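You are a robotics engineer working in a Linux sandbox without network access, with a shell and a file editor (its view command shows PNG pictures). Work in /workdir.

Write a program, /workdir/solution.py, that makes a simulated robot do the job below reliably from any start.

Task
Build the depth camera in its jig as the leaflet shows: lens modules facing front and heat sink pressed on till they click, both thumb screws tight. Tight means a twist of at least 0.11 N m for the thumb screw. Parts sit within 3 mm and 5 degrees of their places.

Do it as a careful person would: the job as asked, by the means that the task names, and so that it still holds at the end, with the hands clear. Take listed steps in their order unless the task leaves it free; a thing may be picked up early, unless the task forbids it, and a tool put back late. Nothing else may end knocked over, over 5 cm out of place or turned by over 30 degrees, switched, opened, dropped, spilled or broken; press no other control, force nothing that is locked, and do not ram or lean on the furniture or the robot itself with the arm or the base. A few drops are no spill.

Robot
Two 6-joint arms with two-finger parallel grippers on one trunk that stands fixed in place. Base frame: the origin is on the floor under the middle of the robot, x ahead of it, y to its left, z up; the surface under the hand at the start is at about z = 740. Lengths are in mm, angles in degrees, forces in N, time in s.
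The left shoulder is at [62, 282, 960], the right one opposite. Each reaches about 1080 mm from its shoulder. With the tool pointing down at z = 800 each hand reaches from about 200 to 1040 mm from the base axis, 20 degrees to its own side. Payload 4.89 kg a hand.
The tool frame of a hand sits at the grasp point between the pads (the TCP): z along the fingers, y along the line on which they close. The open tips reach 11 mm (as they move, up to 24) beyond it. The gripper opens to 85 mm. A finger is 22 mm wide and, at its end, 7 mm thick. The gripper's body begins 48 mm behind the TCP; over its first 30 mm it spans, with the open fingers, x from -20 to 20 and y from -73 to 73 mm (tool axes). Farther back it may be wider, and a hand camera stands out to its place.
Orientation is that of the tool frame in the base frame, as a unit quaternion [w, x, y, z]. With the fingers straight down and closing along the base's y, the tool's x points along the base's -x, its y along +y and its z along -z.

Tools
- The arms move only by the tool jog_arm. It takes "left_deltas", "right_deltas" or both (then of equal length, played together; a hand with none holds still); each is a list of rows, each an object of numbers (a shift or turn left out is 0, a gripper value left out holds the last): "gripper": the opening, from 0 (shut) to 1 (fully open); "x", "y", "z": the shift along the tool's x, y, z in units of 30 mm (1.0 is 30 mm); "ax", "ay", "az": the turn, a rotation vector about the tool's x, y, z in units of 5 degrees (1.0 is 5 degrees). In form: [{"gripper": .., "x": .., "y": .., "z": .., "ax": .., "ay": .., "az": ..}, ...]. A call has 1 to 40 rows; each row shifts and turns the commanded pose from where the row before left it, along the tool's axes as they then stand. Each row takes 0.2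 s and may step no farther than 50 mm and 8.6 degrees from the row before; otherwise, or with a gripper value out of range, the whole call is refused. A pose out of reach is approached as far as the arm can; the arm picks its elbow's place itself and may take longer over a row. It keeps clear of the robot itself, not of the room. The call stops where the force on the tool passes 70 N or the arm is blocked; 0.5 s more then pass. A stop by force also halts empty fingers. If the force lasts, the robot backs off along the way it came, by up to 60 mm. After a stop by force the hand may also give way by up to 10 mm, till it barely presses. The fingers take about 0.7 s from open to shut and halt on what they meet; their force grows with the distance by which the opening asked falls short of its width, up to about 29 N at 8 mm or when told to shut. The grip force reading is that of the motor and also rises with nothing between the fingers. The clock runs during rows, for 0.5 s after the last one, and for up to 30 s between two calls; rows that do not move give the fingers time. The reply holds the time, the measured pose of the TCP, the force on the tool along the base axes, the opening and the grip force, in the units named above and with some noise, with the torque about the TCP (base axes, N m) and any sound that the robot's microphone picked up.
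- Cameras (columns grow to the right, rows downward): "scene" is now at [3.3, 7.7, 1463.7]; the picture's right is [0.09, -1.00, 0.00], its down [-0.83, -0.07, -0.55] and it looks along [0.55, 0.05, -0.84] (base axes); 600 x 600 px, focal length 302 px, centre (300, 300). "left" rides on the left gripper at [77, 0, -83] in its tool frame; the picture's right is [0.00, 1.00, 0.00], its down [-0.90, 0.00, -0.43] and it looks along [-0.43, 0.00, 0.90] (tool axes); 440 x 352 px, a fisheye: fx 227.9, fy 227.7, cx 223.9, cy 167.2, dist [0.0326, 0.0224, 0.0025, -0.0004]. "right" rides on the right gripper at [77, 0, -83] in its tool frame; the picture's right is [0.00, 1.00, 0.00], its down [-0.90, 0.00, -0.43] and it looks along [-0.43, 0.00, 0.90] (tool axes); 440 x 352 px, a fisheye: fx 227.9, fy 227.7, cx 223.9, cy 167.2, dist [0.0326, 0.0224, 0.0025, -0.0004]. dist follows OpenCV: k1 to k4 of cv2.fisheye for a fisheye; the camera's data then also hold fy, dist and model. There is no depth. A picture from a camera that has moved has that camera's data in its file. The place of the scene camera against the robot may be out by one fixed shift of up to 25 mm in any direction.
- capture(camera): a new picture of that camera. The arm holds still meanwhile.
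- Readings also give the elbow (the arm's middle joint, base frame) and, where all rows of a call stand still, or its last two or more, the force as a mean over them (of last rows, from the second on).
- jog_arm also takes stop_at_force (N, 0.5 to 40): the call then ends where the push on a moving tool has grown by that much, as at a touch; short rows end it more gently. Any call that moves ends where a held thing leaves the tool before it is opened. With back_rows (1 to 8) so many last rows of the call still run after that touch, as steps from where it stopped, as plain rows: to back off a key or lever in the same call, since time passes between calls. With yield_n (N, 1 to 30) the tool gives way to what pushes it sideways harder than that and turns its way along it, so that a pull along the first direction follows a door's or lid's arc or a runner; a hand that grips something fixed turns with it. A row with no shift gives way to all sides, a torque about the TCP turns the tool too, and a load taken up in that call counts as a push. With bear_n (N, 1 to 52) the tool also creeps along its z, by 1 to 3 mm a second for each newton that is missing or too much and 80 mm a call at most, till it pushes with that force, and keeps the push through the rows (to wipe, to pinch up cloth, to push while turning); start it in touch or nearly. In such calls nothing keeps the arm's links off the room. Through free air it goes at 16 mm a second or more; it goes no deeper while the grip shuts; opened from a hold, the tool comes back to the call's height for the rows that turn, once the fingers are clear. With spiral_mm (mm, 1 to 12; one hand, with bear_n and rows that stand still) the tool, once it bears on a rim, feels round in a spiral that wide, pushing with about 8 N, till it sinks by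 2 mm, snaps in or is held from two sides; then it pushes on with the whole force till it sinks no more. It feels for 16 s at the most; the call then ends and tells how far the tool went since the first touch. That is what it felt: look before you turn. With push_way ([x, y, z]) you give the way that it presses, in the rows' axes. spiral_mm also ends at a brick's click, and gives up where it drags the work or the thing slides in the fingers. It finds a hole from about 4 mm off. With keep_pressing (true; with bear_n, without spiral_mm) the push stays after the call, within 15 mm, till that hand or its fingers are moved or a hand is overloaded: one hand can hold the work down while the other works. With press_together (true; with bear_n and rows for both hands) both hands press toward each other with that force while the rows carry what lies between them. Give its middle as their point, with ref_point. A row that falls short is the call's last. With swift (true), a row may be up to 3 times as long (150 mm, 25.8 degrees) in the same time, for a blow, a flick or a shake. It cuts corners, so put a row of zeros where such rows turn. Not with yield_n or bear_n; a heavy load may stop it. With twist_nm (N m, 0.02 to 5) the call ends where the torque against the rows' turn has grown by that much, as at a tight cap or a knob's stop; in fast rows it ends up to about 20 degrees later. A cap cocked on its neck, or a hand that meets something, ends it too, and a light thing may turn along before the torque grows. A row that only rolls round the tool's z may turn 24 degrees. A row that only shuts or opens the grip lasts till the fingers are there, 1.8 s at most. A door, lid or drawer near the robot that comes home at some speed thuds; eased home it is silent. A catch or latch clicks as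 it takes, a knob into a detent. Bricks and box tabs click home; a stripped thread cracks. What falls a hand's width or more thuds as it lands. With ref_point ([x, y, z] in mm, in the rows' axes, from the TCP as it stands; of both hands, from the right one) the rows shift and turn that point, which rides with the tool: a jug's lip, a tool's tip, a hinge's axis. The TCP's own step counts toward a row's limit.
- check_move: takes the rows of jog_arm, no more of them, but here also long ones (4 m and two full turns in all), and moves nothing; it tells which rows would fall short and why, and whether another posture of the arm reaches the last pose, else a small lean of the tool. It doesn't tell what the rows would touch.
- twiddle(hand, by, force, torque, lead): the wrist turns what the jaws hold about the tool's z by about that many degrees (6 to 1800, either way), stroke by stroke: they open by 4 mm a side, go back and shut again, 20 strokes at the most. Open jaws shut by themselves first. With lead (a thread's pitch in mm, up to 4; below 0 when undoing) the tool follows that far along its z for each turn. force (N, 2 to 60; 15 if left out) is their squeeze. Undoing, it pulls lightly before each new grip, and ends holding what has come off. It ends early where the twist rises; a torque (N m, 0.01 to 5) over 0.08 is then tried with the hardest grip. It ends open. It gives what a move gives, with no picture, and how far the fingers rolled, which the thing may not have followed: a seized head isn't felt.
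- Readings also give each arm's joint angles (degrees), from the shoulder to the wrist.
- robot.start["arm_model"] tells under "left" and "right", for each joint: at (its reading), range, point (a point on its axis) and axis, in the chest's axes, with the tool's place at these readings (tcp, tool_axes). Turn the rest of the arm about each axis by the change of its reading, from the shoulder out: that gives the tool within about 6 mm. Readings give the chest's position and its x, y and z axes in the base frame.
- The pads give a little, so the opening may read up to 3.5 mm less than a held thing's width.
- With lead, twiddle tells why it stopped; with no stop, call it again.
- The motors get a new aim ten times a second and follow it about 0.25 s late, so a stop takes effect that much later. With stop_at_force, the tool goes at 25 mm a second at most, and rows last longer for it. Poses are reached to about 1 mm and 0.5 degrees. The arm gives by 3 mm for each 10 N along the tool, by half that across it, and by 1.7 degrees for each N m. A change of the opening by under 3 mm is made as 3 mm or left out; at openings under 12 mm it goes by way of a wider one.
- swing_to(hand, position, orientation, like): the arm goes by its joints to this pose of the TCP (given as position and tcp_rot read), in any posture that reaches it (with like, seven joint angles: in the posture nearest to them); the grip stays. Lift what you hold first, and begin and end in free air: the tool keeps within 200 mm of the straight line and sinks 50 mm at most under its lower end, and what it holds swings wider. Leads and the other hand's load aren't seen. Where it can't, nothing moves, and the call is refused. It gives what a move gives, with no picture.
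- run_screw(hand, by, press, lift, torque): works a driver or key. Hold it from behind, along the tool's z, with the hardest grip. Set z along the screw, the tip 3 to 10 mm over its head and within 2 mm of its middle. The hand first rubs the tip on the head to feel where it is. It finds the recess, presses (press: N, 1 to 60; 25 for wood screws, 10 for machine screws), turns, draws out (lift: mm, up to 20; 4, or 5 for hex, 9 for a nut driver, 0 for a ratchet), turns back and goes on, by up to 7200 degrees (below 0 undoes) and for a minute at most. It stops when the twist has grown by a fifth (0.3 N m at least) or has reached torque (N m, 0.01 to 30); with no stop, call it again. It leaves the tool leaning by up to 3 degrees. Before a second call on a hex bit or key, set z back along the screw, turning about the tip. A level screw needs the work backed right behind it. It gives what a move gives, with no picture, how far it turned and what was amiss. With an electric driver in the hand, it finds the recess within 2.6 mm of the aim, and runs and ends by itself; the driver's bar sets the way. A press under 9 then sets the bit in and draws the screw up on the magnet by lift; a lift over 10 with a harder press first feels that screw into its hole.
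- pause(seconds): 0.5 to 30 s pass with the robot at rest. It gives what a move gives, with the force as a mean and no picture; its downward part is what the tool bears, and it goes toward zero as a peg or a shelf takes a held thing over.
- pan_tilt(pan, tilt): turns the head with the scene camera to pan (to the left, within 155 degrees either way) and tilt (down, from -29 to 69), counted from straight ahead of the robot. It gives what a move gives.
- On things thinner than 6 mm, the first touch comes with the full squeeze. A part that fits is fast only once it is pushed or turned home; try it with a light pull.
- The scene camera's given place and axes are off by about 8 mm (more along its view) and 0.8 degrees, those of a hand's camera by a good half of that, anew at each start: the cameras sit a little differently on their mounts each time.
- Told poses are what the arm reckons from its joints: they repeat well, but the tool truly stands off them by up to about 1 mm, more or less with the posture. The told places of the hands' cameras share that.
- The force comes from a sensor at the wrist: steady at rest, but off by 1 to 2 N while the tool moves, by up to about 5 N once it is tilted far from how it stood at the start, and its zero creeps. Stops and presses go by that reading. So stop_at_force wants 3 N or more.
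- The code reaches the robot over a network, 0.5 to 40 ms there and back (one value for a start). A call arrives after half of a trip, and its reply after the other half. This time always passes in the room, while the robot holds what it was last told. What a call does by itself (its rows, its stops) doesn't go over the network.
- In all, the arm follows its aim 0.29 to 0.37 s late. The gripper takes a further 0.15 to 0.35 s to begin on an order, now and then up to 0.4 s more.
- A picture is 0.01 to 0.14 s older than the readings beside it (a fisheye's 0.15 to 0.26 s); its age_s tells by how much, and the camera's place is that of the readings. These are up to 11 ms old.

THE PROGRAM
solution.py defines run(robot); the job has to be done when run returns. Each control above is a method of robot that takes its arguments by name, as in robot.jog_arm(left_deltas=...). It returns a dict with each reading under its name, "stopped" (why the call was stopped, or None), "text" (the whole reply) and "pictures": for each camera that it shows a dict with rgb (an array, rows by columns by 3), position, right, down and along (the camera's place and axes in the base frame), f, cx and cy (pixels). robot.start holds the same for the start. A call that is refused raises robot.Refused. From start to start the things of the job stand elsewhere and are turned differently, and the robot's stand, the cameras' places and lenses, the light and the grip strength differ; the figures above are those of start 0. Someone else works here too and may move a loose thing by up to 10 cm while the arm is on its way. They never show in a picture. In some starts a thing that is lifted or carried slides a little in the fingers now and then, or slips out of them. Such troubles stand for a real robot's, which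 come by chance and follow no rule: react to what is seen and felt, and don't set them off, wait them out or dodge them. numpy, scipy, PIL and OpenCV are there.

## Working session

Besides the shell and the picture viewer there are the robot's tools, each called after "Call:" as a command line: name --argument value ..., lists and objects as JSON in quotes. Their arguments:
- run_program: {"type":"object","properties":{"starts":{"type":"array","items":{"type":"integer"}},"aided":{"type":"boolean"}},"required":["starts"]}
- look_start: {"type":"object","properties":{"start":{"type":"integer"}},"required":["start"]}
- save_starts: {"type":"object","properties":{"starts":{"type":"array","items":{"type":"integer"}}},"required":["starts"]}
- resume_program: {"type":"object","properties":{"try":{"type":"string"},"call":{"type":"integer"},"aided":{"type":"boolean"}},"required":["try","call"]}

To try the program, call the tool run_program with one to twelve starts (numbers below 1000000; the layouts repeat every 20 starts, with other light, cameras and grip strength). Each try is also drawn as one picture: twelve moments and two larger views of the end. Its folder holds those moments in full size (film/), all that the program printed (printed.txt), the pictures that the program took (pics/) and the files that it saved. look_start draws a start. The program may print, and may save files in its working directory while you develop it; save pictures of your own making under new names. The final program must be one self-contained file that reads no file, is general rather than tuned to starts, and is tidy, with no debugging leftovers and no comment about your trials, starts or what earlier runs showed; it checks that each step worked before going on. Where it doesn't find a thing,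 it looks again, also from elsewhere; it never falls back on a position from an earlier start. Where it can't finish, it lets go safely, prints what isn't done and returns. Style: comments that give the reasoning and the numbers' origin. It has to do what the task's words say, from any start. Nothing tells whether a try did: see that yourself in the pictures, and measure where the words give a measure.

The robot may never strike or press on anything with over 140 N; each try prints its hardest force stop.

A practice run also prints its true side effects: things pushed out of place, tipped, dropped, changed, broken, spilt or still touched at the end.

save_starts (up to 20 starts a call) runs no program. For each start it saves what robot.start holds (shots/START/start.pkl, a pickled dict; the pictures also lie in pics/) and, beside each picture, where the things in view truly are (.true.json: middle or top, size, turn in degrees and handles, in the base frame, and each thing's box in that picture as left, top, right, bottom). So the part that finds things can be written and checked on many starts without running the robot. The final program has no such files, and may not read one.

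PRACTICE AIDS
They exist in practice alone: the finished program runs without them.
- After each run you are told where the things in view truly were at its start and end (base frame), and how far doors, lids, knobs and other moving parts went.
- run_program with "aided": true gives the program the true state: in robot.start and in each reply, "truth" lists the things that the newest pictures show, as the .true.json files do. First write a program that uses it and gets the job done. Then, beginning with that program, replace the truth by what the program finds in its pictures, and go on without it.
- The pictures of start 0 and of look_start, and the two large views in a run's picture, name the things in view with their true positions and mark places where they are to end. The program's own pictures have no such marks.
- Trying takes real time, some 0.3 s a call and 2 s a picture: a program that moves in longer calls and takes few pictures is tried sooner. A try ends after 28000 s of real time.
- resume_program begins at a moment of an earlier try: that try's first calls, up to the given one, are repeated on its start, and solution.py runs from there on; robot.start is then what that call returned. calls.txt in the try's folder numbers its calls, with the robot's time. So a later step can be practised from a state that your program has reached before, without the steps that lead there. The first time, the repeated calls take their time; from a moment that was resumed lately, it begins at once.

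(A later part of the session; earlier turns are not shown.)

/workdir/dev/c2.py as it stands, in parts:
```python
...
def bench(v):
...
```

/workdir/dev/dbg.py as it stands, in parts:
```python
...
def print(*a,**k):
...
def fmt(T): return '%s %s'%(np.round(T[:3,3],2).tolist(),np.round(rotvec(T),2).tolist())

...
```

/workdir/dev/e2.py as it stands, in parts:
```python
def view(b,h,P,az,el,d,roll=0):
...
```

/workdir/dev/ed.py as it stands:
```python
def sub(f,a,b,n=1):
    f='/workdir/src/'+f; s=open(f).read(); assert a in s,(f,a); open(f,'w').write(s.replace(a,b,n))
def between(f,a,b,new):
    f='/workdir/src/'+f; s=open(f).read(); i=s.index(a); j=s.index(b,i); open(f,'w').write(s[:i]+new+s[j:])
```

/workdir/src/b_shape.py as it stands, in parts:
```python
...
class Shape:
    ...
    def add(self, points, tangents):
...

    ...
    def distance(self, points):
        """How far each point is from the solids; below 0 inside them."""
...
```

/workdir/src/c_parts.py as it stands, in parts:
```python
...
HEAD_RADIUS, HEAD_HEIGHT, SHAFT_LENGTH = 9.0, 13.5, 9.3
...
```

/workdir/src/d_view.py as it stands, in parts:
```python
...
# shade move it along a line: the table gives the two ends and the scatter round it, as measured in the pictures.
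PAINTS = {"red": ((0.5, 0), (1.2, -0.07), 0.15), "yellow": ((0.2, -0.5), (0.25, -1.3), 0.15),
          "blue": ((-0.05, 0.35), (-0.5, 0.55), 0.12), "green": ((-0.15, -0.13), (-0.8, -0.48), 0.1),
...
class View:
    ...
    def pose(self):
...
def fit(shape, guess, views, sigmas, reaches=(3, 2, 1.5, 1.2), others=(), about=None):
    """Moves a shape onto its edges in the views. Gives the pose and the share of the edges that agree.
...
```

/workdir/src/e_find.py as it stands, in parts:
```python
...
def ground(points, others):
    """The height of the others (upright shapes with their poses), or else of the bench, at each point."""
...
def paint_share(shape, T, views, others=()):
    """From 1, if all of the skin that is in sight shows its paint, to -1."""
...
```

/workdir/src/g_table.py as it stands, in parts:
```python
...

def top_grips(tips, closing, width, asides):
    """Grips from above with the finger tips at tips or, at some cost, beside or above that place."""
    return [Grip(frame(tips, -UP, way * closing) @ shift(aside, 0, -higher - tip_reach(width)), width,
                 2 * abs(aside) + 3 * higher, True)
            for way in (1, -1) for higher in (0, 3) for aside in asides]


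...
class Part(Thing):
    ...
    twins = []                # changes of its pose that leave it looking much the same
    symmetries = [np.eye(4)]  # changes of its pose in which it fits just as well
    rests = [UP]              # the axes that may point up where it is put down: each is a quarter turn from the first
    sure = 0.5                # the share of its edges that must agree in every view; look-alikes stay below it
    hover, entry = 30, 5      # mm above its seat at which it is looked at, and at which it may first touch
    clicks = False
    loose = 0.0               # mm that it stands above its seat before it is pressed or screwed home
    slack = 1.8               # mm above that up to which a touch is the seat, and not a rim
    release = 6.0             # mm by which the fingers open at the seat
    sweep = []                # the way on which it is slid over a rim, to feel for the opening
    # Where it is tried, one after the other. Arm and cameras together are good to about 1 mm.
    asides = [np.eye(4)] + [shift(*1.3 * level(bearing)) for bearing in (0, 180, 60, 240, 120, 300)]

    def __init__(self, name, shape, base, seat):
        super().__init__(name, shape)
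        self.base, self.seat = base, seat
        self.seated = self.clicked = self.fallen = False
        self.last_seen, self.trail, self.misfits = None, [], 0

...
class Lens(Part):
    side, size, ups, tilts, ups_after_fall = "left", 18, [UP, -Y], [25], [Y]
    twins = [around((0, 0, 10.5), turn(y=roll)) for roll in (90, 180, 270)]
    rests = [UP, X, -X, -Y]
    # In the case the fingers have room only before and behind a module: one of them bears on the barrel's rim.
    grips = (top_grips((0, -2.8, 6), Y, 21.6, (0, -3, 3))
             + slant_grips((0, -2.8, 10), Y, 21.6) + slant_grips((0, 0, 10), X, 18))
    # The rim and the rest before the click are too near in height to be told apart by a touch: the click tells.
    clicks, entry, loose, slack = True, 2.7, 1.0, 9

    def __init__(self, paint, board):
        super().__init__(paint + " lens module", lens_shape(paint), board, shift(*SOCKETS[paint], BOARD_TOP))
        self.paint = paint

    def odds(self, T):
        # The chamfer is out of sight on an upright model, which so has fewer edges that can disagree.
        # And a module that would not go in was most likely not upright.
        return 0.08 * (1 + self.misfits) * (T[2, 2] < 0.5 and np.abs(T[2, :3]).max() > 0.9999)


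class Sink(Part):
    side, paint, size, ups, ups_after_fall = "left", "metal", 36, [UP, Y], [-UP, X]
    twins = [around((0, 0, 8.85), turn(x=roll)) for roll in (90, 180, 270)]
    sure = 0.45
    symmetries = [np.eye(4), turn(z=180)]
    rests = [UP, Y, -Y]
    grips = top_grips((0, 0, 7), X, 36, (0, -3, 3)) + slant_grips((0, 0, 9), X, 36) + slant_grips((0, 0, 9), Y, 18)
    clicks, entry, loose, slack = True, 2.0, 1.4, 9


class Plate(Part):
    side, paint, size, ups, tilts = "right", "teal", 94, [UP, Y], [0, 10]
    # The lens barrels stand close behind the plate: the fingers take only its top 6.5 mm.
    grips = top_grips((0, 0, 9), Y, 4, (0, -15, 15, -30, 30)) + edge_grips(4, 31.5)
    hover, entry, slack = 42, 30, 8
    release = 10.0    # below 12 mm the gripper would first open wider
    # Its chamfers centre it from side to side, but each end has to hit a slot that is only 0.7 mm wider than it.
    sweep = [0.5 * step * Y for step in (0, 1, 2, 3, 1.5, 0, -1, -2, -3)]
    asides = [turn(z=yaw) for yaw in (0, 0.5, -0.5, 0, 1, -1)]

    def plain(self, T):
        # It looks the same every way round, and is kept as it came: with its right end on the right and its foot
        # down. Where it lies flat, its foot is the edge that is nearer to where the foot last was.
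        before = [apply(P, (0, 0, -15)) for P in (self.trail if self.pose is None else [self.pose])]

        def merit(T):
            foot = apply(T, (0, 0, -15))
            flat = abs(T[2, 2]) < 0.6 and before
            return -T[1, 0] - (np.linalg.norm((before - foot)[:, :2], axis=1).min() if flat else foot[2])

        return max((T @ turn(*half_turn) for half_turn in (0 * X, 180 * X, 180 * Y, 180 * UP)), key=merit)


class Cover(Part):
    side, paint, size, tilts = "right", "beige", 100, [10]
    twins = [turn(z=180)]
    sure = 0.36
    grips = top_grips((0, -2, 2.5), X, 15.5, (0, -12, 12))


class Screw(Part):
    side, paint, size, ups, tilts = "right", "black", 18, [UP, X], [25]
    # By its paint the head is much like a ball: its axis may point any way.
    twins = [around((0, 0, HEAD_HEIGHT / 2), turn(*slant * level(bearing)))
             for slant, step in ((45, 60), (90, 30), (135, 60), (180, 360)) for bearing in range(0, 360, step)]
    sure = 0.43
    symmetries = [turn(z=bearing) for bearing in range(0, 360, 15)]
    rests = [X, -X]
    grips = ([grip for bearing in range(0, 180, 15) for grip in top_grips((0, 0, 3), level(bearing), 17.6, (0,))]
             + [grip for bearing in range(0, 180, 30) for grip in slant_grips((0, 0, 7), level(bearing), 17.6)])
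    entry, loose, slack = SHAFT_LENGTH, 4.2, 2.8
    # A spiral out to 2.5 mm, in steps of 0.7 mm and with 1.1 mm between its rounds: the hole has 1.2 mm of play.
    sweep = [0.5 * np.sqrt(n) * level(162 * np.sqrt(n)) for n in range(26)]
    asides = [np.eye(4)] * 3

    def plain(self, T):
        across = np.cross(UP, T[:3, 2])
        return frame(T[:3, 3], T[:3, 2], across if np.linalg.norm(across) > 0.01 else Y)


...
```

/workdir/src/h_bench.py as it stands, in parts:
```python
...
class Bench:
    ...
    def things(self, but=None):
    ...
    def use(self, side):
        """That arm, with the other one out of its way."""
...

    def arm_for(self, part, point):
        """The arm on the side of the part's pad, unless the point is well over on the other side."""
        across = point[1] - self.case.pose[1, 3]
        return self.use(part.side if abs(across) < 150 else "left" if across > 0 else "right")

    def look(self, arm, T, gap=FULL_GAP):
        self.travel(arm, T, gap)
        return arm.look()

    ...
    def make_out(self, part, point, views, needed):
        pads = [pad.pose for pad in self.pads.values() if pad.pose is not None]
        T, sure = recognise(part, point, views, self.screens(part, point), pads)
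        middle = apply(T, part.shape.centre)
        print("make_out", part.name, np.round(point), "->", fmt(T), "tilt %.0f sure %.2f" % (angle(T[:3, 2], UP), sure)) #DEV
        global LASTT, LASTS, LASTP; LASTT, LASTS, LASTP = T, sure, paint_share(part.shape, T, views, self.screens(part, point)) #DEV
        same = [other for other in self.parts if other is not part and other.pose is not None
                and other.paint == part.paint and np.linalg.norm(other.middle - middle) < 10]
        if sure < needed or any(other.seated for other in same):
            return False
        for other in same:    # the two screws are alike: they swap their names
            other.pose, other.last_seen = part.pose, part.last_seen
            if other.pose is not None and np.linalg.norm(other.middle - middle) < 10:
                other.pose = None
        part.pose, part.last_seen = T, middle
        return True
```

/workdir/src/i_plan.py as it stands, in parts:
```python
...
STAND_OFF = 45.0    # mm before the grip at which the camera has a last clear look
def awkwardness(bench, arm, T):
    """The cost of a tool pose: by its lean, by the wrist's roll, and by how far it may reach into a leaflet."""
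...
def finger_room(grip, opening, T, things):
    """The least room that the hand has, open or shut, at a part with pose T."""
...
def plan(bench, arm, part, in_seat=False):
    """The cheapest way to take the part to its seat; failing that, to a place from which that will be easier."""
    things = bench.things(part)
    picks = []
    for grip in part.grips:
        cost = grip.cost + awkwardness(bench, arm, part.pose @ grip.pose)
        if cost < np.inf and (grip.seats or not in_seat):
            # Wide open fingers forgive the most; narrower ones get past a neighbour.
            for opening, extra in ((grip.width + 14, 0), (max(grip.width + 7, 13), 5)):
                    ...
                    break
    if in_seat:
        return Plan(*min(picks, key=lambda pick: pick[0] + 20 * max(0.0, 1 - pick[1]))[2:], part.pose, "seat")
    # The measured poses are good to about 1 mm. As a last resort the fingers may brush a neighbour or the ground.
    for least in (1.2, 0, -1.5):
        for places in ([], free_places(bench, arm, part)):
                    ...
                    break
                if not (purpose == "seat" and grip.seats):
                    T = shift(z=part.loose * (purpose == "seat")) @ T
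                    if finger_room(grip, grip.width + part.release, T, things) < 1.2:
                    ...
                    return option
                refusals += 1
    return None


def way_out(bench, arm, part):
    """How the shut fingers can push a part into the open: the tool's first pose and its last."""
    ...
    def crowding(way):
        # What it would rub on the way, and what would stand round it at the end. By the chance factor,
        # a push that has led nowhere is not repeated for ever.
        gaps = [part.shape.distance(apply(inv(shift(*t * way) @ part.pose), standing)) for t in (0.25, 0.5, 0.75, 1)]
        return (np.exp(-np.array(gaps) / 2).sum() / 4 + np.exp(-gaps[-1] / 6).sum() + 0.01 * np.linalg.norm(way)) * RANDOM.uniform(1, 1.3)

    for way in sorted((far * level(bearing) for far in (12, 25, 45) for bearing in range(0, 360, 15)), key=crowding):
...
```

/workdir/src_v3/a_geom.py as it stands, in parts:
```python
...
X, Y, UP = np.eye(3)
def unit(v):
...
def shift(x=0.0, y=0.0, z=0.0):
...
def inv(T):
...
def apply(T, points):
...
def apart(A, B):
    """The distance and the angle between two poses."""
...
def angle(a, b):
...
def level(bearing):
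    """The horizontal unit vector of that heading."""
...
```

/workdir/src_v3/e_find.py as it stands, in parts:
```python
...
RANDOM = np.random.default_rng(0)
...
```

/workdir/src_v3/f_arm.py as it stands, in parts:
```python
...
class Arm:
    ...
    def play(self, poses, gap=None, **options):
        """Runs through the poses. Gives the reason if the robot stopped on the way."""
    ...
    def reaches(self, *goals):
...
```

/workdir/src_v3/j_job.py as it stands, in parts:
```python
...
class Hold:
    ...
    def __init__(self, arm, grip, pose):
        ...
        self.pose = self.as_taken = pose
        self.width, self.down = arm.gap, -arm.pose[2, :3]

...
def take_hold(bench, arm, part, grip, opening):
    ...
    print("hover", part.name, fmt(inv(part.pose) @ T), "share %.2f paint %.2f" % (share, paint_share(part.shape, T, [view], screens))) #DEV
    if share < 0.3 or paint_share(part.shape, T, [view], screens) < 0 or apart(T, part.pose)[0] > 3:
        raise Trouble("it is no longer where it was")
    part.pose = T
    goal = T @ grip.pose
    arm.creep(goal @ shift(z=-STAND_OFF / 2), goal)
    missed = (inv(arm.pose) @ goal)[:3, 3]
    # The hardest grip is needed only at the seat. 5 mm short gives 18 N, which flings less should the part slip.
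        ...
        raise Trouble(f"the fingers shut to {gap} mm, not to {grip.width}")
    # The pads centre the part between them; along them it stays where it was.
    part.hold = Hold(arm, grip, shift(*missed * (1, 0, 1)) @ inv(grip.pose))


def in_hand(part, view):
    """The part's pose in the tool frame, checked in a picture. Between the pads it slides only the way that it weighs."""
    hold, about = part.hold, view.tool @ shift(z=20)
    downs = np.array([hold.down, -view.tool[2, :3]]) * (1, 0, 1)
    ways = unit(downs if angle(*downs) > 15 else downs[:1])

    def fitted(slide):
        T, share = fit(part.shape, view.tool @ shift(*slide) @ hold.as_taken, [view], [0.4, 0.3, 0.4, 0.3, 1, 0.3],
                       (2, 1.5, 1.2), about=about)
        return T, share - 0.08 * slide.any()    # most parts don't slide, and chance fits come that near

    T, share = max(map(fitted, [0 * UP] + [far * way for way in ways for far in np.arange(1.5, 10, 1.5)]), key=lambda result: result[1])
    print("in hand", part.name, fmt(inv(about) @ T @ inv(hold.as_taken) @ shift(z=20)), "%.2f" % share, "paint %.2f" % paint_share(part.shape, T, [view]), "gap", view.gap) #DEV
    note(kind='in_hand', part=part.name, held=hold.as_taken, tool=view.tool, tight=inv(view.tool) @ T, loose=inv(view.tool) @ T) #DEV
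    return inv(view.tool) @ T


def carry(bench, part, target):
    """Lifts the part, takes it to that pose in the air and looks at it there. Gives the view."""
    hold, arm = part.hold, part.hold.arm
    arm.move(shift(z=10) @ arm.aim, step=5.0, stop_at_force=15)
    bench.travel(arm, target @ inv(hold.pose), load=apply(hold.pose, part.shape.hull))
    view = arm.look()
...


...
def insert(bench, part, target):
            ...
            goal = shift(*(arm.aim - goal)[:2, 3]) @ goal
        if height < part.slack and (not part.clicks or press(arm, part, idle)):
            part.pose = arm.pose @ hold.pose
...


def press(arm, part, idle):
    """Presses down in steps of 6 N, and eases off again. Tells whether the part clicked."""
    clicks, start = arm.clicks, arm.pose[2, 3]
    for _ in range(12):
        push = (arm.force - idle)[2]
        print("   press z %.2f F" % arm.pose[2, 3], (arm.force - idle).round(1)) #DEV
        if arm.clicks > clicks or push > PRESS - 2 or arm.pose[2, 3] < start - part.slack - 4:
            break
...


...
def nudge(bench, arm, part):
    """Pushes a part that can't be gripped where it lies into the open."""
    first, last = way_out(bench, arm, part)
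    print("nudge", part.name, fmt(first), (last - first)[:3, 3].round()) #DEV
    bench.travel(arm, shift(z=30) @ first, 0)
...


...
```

```bash
cd /workdir && python3 - <<'E'
exec(open('/workdir/dev/ed.py').read())
sub('d_view.py','"yellow": ((0.2, -0.5), (0.25, -1.3), 0.15)','"yellow": ((0.14, -0.55), (0.19, -1.4), 0.19)')
# grips that failed
sub('g_table.py','self.last_seen, self.trail, self.misfits = None, [], 0','self.last_seen, self.trail, self.misfits, self.failed_grips = None, [], 0, []')
sub('g_table.py','''    rests = [X, -X]
''','''    rests = [level(bearing) for bearing in range(0, 360, 30)]
''')
between('i_plan.py','''    things = bench.things(part)
    picks = []''','''    if in_seat:''','''    things, picks, wary = bench.things(part), [], False
    for grip in part.grips:
        start = part.pose @ grip.pose
        cost = grip.cost + awkwardness(bench, arm, start)
        if cost == np.inf or in_seat and not grip.seats:
            continue
        if any(np.less(apart(start, T), (8, 25)).all() for T in part.failed_grips):
            cost, wary = cost + 500, True
        # Wide open fingers forgive the most; narrower ones get past a neighbour.
        for opening, extra in ((grip.width + 14, 0), (max(grip.width + 7, 13), 5)):
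            clear = finger_room(grip, opening, part.pose, things)
            picks.append((cost + extra + 4 * max(0.0, 3.5 - clear), clear, grip, opening))
            if clear > 3.5:
                break
''')
sub('i_plan.py','''    # The measured poses are good to about 1 mm. As a last resort the fingers may brush a neighbour or the ground.
    for least in (1.2, 0, -1.5):''','''    # The measured poses are good to about 1 mm. As a last resort the fingers may brush a neighbour or the ground,
    # but not where a grip has failed already.
    out_of_reach = set()
    for least in (1.2,) if wary else (1.2, 0, -1.5):''')
sub('i_plan.py','''                    break
                if not (purpose == "seat" and grip.seats):''','''                    break
                if id(grip) in out_of_reach:
                    continue
                if not (purpose == "seat" and grip.seats):''')
sub('i_plan.py','''                refusals += 1
''','''                refusals += 1
                if not arm.reaches(start @ shift(z=-STAND_OFF), start, shift(z=60) @ start):
                    out_of_reach.add(id(grip))
''')
sub('i_plan.py','''        # What it would rub on the way, and what would stand round it at the end. By the chance factor,
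        # a push that has led nowhere is not repeated for ever.
        gaps = [part.shape.distance(apply(inv(shift(*t * way) @ part.pose), standing)) for t in (0.25, 0.5, 0.75, 1)]
        return (np.exp(-np.array(gaps) / 2).sum() / 4 + np.exp(-gaps[-1] / 6).sum() + 0.01 * np.linalg.norm(way)) * RANDOM.uniform(1, 1.3)
''','''        # What it would rub on the way, what would stand round it at the end, and how near the leaflets it would lie.
        gaps = np.array([part.shape.distance(apply(inv(shift(*t * way) @ part.pose), standing)) for t in (0.25, 0.5, 0.75, 1)])
        behind = max(0.0, (part.middle + way - bench.case.middle)[0] - 60)
        cost = np.exp(-gaps / 2).sum() / 4 + np.exp(-gaps[-1] / 6).sum() + 0.01 * np.linalg.norm(way) + 0.03 * behind
        return cost * RANDOM.uniform(1, 1.3)    # so a push that has led nowhere is not repeated for ever
''')
sub('j_job.py','''    if share < 0.3 or paint_share(part.shape, T, [view], screens) < 0 or apart(T, part.pose)[0] > 3:''',
'''    if min(share, share + 0.5 * paint_share(part.shape, T, [view], screens)) < 0.25 or apart(T, part.pose)[0] > 3:''')
sub('j_job.py','''    goal = T @ grip.pose
''','''    goal = T @ grip.pose
    part.failed_grips.append(goal)    # until it has worked
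''')
sub('j_job.py','''    # The pads centre the part''','''    part.failed_grips.clear()
    # The pads centre the part''')
sub('j_job.py','''    first, last = way_out(bench, arm, part)
''','''    part.failed_grips.clear()
    first, last = way_out(bench, arm, part)
''')
between('j_job.py','def in_hand(','def carry(','''def in_hand(part, view):
    """The part's pose in the tool frame, checked in a picture.

    Between the pads it slides only the way that it weighs, or back from what it was pressed on.
    """
    hold, about = part.hold, view.tool @ shift(z=20)
    downs = np.array([hold.down, -view.tool[2, :3]]) * (1, 0, 1)
    ways = unit(downs if angle(*downs) > 15 else downs[:1])
    slides = [far * way for way in ways for far in np.arange(1.5, part.slides, 1.5)]
    slides += [-far * ways[-1] for far in (1.5, 3, 4.5) if hold.pressed]

    def fitted(slide):
        T, share = fit(part.shape, view.tool @ shift(*slide) @ hold.as_taken, [view], [0.4, 0.3, 0.4, 0.3, 1, 0.3],
                       (2, 1.5, 1.2), about=about)
        return T, share - 0.08 * slide.any()    # most parts don't slide, and chance fits come that near

    T, share = max(map(fitted, [0 * UP] + slides), key=lambda result: result[1])
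    print("in hand", part.name, fmt(inv(about) @ T @ inv(hold.as_taken) @ shift(z=20)), "%.2f" % share, "paint %.2f" % paint_share(part.shape, T, [view]), "gap", view.gap) #DEV
    return inv(view.tool) @ T if share > 0.23 else hold.as_taken


''')
sub('j_job.py','''        self.width, self.down = arm.gap, -arm.pose[2, :3]''','''        self.width, self.down, self.pressed = arm.gap, -arm.pose[2, :3], False''')
sub('j_job.py','''    clicks, start = arm.clicks, arm.pose[2, 3]
''','''    clicks, start, part.hold.pressed = arm.clicks, arm.pose[2, 3], True
''')
sub('j_job.py','arm.pose[2, 3] < start - part.slack - 4:','arm.pose[2, 3] < start - part.slides - 3:')
sub('j_job.py','''            break
    return False


def measure_base''','''            break
    arm.play([start] * 3 * bool(part.sweep))
    return False


def measure_base''')
sub('j_job.py','''        if height < part.slack and (not part.clicks or press(arm, part, idle)):''','''        # A part that has slid down unseen feels like one on the rim. Where there is a click, that tells.
        if (height < part.slides and press(arm, part, idle)) if part.clicks else height < part.slack:''')
sub('g_table.py','''    release = 6.0 ''','''    slides = 10.0             # mm that it can slide down in the fingers and still be held
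    release = 6.0 ''')
sub('g_table.py','''    # The rim and the rest before the click are too near in height to be told apart by a touch: the click tells.
    clicks, entry, loose, slack = True, 2.7, 1.0, 9
''','''    clicks, entry, loose, slack, sweep = True, 2.7, 1.0, 1.2, SPIRAL[:17]
''')
sub('g_table.py','''    clicks, entry, loose, slack = True, 2.0, 1.4, 9''','''    clicks, entry, loose = True, 2.0, 1.4''')
sub('g_table.py','''    hover, entry, slack = 42, 30, 8''','''    hover, entry, slack, slides = 42, 30, 8, 6.5''')
sub('g_table.py','''    entry, loose, slack = SHAFT_LENGTH, 4.2, 2.8
    # A spiral out to 2.5 mm, in steps of 0.7 mm and with 1.1 mm between its rounds: the hole has 1.2 mm of play.
    sweep = [0.5 * np.sqrt(n) * level(162 * np.sqrt(n)) for n in range(26)]
''','''    entry, loose, slack, sweep = SHAFT_LENGTH, 4.2, 2.8, SPIRAL
''')
sub('g_table.py','''

def top_grips(''','''# A spiral out to 2.5 mm, in steps of 0.7 mm and with 1.1 mm between its rounds: holes and sockets have more play.
SPIRAL = [0.5 * np.sqrt(n) * level(162 * np.sqrt(n)) for n in range(26)]


def top_grips(''')
sub('g_table.py','''    sure = 0.36
''','''    sure, slack = 0.36, 2.3
''')
between('h_bench.py','    def arm_for(self','    def look(self','''    def arm_for(self, part, point):
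        """The arm on the side of the part's pad, unless the point is well over on the other side or too far for it."""
        across = point[1] - self.case.pose[1, 3]
        far = {side: np.linalg.norm(point[:2] - arm.base_joint) for side, arm in self.arms.items()}
        # 900 mm from its first joint the arm is nearly stretched out.
        return self.use(part.side if abs(across) < 150 and far[part.side] < 900 else min(far, key=far.get))

''')
E
./build.sh && grep -n "def press" -A16 src/j_job.py; (dev/h1.sh rec "lens|screw|plate|board|cover" "020_|016_start4[0-3]" "part.fell or n%3==0" > /tmp/rec.txt 2>&1 &) ; sleep 5
```

```text
141:def press(arm, part, idle):
142-    """Presses down in steps of 6 N, and eases off again. Tells whether the part clicked."""
143-    clicks, start, part.hold.pressed = arm.clicks, arm.pose[2, 3], True
144-    for _ in range(12):
145-        push = (arm.force - idle)[2]
146-        print("   press z %.2f F" % arm.pose[2, 3], (arm.force - idle).round(1)) #DEV
147-        if arm.clicks > clicks or push > PRESS - 2 or arm.pose[2, 3] < start - part.slides - 3:
148-            break
149-        arm.play([shift(z=-GIVE * min(6.0, PRESS - push) * t) @ arm.aim for t in (0.5, 1, 1)])
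150-    arm.play([shift(z=GIVE * max(0.0, (arm.force - idle)[2])) @ arm.aim] * 2)
151-    part.clicked = arm.clicks > clicks
152-    return part.clicked
153-
154-
155-def tighten(arm, part):
156-    """Turns the screw in until it is tight."""
157-    # The thread takes 4.5 mm, or about 2050 degrees; half as much again is allowed for it to catch.
```

```bash
cd /workdir; cat /tmp/rec.txt | tail -40; ps aux | grep -c "h1"; wc -l src/*.py; ls dev
```

```text
4
   92 src/a_geom.py
  179 src/b_shape.py
  170 src/c_parts.py
  209 src/d_view.py
  169 src/e_find.py
  142 src/f_arm.py
  228 src/g_table.py
  263 src/h_bench.py
  153 src/i_plan.py
  355 src/j_job.py
 1960 total
H
K4.pkl
R8.pkl
S3.pkl
base.py
c1.py
c10.py
c11.py
c12.py
c13.py
c2.py
c3.py
c4.py
c5.py
c6.py
c7.py
c8.py
c8.sh
c9.py
core0.py
data.py
dbg.py
drop.py
e1.py
e2.py
e3.py
ed.py
h0.py
h1.py
h1.sh
h2.py
h3.py
k.py
k1.py
k10.py
k11.py
k12.py
k2.py
k3.py
k4.py
k5.py
k6.py
k7.py
k8.py
k9.py
logs.py
m1.py
m2.py
m3.py
m4.py
m5.py
m6.py
m7.py
mounts.pkl
p1.py
p2.py
p3.py
pads.pkl
r1.py
r2.py
r3.py
r4.py
s1.py
s2.py
s3.py
s4.py
sh.sh
st.py
t1.py
t2.py
t3.py
t4.py
tl.py
x1.py
x2.py
x3.py
x4.py
```

```bash
cd /workdir; ps aux | grep "h1" | head; cat dev/h1.sh; cat src/a_geom.py src/b_shape.py
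```

```text
agent     7871  0.0  0.1   5260  4180 ?        S    07:42   0:00 /bin/bash dev/h1.sh rec lens|screw|plate|board|cover 020_|016_start4[0-3] part.fell or n%3==0
agent     7912  0.0  0.0   4320  2592 ?        S    07:44   0:00 grep h1
#!/bin/bash
# h1.sh kind pattern [run regex] [condition]
export OMP_NUM_THREADS=1 OPENBLAS_NUM_THREADS=1; cd /workdir
python3 dev/h1.py $1 "$2" 0 2 "${3:-.}" "${4:-1}" > /tmp/a.txt 2>&1 & python3 dev/h1.py $1 "$2" 1 2 "${3:-.}" "${4:-1}" > /tmp/b.txt 2>&1; wait
cat /tmp/a.txt /tmp/b.txt | sort -k2,2 -k3,3n > /tmp/c.txt; grep -v "^ok\|^none\|^unseen" /tmp/c.txt | cut -c1-190; cut -d' ' -f1 /tmp/c.txt | sort | uniq -c | tr '\n' ' '
import re
from collections import namedtuple
from contextlib import suppress
from functools import cached_property, lru_cache

import cv2
import numpy as np
from scipy import ndimage
from scipy.spatial.transform import Rotation

# ---------------------------------------------------------------------------
# Poses are 4 x 4 matrices in mm; angles are in degrees.
# ---------------------------------------------------------------------------
X, Y, UP = np.eye(3)


def unit(v):
    v = np.asarray(v, float)
    return v / np.maximum(np.linalg.norm(v, axis=-1, keepdims=True), 1e-12)


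def pose(position=(0, 0, 0), axes=None):
    T = np.eye(4)
    T[:3, 3] = position
    if axes is not None:
        T[:3, :3] = axes
    return T


def shift(x=0.0, y=0.0, z=0.0):
    return pose((x, y, z))


def turn(x=0.0, y=0.0, z=0.0):
    """The pose that turns by the rotation vector (x, y, z)."""
    return pose(axes=cv2.Rodrigues(np.radians([x, y, z], dtype=float))[0])


def motion(six):
    """The pose of three shifts and a rotation vector."""
    return shift(*six[:3]) @ turn(*six[3:])


def around(point, T):
    """The turn T, made about that point."""
    return shift(*point) @ T @ shift(*np.negative(point))


def inv(T):
    return pose(-T[:3, :3].T @ T[:3, 3], T[:3, :3].T)


def apply(T, points):
    return np.asarray(points, float) @ T[:3, :3].T + T[:3, 3]


def rotvec(T):
    return Rotation.from_matrix(T[:3, :3]).as_rotvec(degrees=True)


def apart(A, B):
    """The distance and the angle between two poses."""
    return np.linalg.norm(A[:3, 3] - B[:3, 3]), np.linalg.norm(rotvec(inv(A) @ B))


def angle(a, b):
    return np.degrees(np.arccos(np.clip(unit(a) @ unit(b), -1, 1)))


def heading(v):
    return np.degrees(np.arctan2(v[1], v[0]))


def wrap(a):
    return (a + 180) % 360 - 180


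def level(bearing):
    """The horizontal unit vector of that heading."""
    return np.array([np.cos(np.radians(bearing)), np.sin(np.radians(bearing)), 0.0])


def tipping(a, b):
    """The shortest turn, as a rotation vector, that takes direction a to b."""
    return unit(np.cross(a, b)) * angle(a, b)


def frame(position, z, y):
    """The pose whose z axis is z and whose y axis is as near to y as can be."""
    z = unit(z)
    x = unit(np.cross(y, z))
    return pose(position, np.stack([x, np.cross(z, x), z], 1))


# ---------------------------------------------------------------------------
# Shapes: the edges and colours that a camera sees of a thing, and the solids that it is made of.
# ---------------------------------------------------------------------------
SIGHT_LINES = unit(np.random.default_rng(0).normal(size=(400, 3)))    # about 10 degrees apart


def spokes_round(axis, n):
    t = 2 * np.pi * np.arange(n)[:, None] / n
    return np.cos(t) * np.eye(3)[(axis + 1) % 3] + np.sin(t) * np.eye(3)[(axis + 2) % 3]


class Shape:
    """Points along edges, painted patches of surface, and the boxes and rods that block a view or a finger."""

    def __init__(self, spacing=2.0, grain=4.0, mirrors=False):
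        self.spacing, self.grain, self.mirrors = spacing, grain, mirrors
        self.points, self.tangents = np.zeros((0, 3)), np.zeros((0, 3))
        self.boxes, self.rods, self.patches = [], [], []

    def count(self, length):
        return max(1, int(round(length / self.spacing)))

    def add(self, points, tangents):
        self.points = np.vstack([self.points, points])
        self.tangents = np.vstack([self.tangents, np.broadcast_to(tangents, points.shape)])

    def line(self, a, b):
        a, b = np.array(a, float), np.array(b, float)
        length = np.linalg.norm(b - a)
        margin = min(1.0 / length, 0.4)    # corners blur into each other: keep 1 mm off them
        n = self.count(length)
        t = margin + (1 - 2 * margin) * (np.arange(n) + 0.5) / n
        self.add(a + t[:, None] * (b - a), (b - a) / length)

    def loop(self, corners):
        for a, b in zip(corners, corners[1:] + corners[:1]):
            self.line(a, b)

    def rectangle(self, x0, x1, y0, y1, z):
        self.loop([(x0, y0, z), (x1, y0, z), (x1, y1, z), (x0, y1, z)])

    def circle(self, centre, radius, axis=2):
        spokes = spokes_round(axis, max(10, self.count(2 * np.pi * radius)))
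        self.add(centre + radius * spokes, np.cross(np.eye(3)[axis], spokes))

    def steps(self, a, b):
        n = max(1, int(round((b - a) / self.grain)))
        return a + (b - a) * (np.arange(n) + 0.5) / n

    def face(self, low, high, axis, side, paint):
        """Paints the lower (side -1) or upper (1) face across that axis of the box from low to high."""
        ticks = [self.steps(a, b) for a, b in zip(low, high)]
        ticks[axis] = [high[axis] if side > 0 else low[axis]]
        points = np.stack(np.meshgrid(*ticks), -1).reshape(-1, 3)
        area = np.prod(np.delete(np.subtract(high, low), axis)) / len(points)
        self.patches += [(p, side * area * np.eye(3)[axis], paint) for p in points]

    def border(self, axis, side, width):
        """Paints the drawn edges of that face of the last box as such, with the weight of a strip so wide."""
        normal = side * width * self.spacing * np.eye(3)[axis]
        self.patches += [(p, normal, "edge") for p in self.points if p[axis] == self.boxes[-1][side > 0][axis]]

    def box(self, x0, x1, y0, y1, z0, z1, edges="top sides foot", paint=None):
        (x0, x1), (y0, y1) = sorted((x0, x1)), sorted((y0, y1))
        self.boxes.append([(x0, y0, z0), (x1, y1, z1)])
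        for axis in range(3 if paint else 0):
            for side in (-1, 1):
                self.face(*self.boxes[-1], axis, side, paint)
        if "top" in edges:
            self.rectangle(x0, x1, y0, y1, z1)
        if "foot" in edges:
            self.rectangle(x0, x1, y0, y1, z0)
        if "sides" in edges:
            for x in (x0, x1):
                for y in (y0, y1):
                    self.line((x, y, z0), (x, y, z1))

    def rod(self, start, length, radius, axis=2, edges="top sides foot", paint=None):
        start, along = np.array(start, float), np.eye(3)[axis]
        self.rods.append((start, length, radius, axis, self.count(length) if "sides" in edges else 0))
        if "foot" in edges:
            self.circle(start, radius, axis)
        if "top" in edges:
            self.circle(start + length * along, radius, axis)
        if paint:
            spokes, heights = spokes_round(axis, max(8, int(7 * radius / self.grain))), self.steps(0, length)
            wall, end = 2 * np.pi * radius * length / len(spokes) / len(heights), np.pi * radius ** 2 / len(spokes) / 2
            for spoke in spokes:
                self.patches += [(start + radius * spoke + h * along, wall * spoke, paint) for h in heights]
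                for r in (0.5 * radius, 0.87 * radius):    # two rings of equal area
                    self.patches += [(start + r * spoke, -end * along, paint),
                                     (start + r * spoke + length * along, end * along, paint)]

    @cached_property
    def skin(self):
        """The patches that lie open: their places, their outward normals as long as their areas, their paints."""
        points, normals, paints = (np.array(column) for column in zip(*self.patches))
        bare = self.distance(points + 0.2 * unit(normals)) > 0
        return points[bare].astype(np.float32), normals[bare].astype(np.float32), paints[bare]

    @cached_property
    def skin_in_sight(self):
        """For each of SIGHT_LINES, which patches of the skin are not hidden by the shape itself."""
        return np.array([~self.hides(self.skin[0], self.centre + 200 * line) for line in SIGHT_LINES])

    @cached_property
    def hull(self):
        """Points along the edges of the solids, to measure how near they come to another shape."""
        wire = Shape(3.0)
        for (x0, y0, z0), (x1, y1, z1) in self.boxes:
            wire.box(x0, x1, y0, y1, z0, z1)
            wire.add(np.array(np.meshgrid((x0, x1), (y0, y1), (z0, z1))).reshape(3, -1).T, UP)
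        for start, length, radius, axis, _ in self.rods:
            wire.rod(start, length, radius, axis)
        return wire.points

    @cached_property
    def centre(self):
        return (self.hull.min(0) + self.hull.max(0)) / 2

    @cached_property
    def radius(self):
        return np.linalg.norm(self.hull - self.centre, axis=1).max()

    def height(self, points):
        """The top of the upright solids over each point."""
        xy = points[..., :2]
        return np.max([np.where(((xy > low[:2]) & (xy < high[:2])).all(-1), high[2], -np.inf) for low, high in self.boxes]
                      + [np.where(np.linalg.norm(xy - start[:2], axis=-1) < radius, start[2] + length, -np.inf)
                         for start, length, radius, axis, _ in self.rods if axis == 2], 0)

    def distance(self, points):
        """How far each point is from the solids; below 0 inside them."""
        beyond = [np.maximum(np.subtract(low, points), points - high) for low, high in self.boxes]
        for start, length, radius, axis, _ in self.rods:
            p = points - start
            beyond.append(np.stack([np.linalg.norm(np.delete(p, axis, 1), axis=1) - radius,
                                    np.abs(p[:, axis] - length / 2) - length / 2], 1))
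        return np.min([np.linalg.norm(np.maximum(b, 0), axis=1) + np.minimum(b.max(1), 0) for b in beyond], 0)

    def edges(self, eye):
        """All edge points and directions, with the outlines of the rods as seen from eye."""
        points, tangents = [self.points], [self.tangents]
        for start, length, radius, axis, n in self.rods:
            along = np.eye(3)[axis]
            to_eye = (eye - start) * (1 - along)
            c = min(radius / max(np.linalg.norm(to_eye), 1e-6), 1.0)
            spine = start + along * (1 + (length - 2) * (np.arange(n)[:, None] + 0.5) / max(n, 1))
            for side in (-1, 1):
                out = c * unit(to_eye) + side * np.sqrt(1 - c * c) * np.cross(along, unit(to_eye))
                points.append(spine + radius * out)
                tangents.append(np.tile(along, (n, 1)))
        return np.vstack(points), np.vstack(tangents)

    def hides(self, points, eye, grow=-0.05):
        """Which of the points lie behind the solids, each grown by that much, as seen from eye."""
        d = eye - points
        d = np.where(np.abs(d) < 1e-9, 1e-9, d)
        hidden = np.zeros(len(points), bool)
        if self.boxes:
            b = np.array(self.boxes, float)
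            t0 = (b[:, 0, None] - grow - points) / d
            t1 = (b[:, 1, None] + grow - points) / d
            enter, leave = np.minimum(t0, t1).max(2), np.maximum(t0, t1).min(2)
            hidden |= ((enter < leave) & (leave > 0) & (enter < 1)).any(0)
        for start, length, radius, axis, _ in self.rods:
            across = [i for i in range(3) if i != axis]
            p, q = (points - start)[:, across], d[:, across]
            a, b = (q * q).sum(1), (p * q).sum(1)
            square = b * b - a * ((p * p).sum(1) - (radius + grow) ** 2)
            root = np.sqrt(np.maximum(square, 0))
            t0 = (start[axis] - grow - points[:, axis]) / d[:, axis]
            t1 = (start[axis] + length + grow - points[:, axis]) / d[:, axis]
            enter = np.maximum((-b - root) / a, np.minimum(t0, t1))
            leave = np.minimum((root - b) / a, np.maximum(t0, t1))
            hidden |= (square > 0) & (enter < leave) & (leave > 0) & (enter < 1)
        return hidden
```

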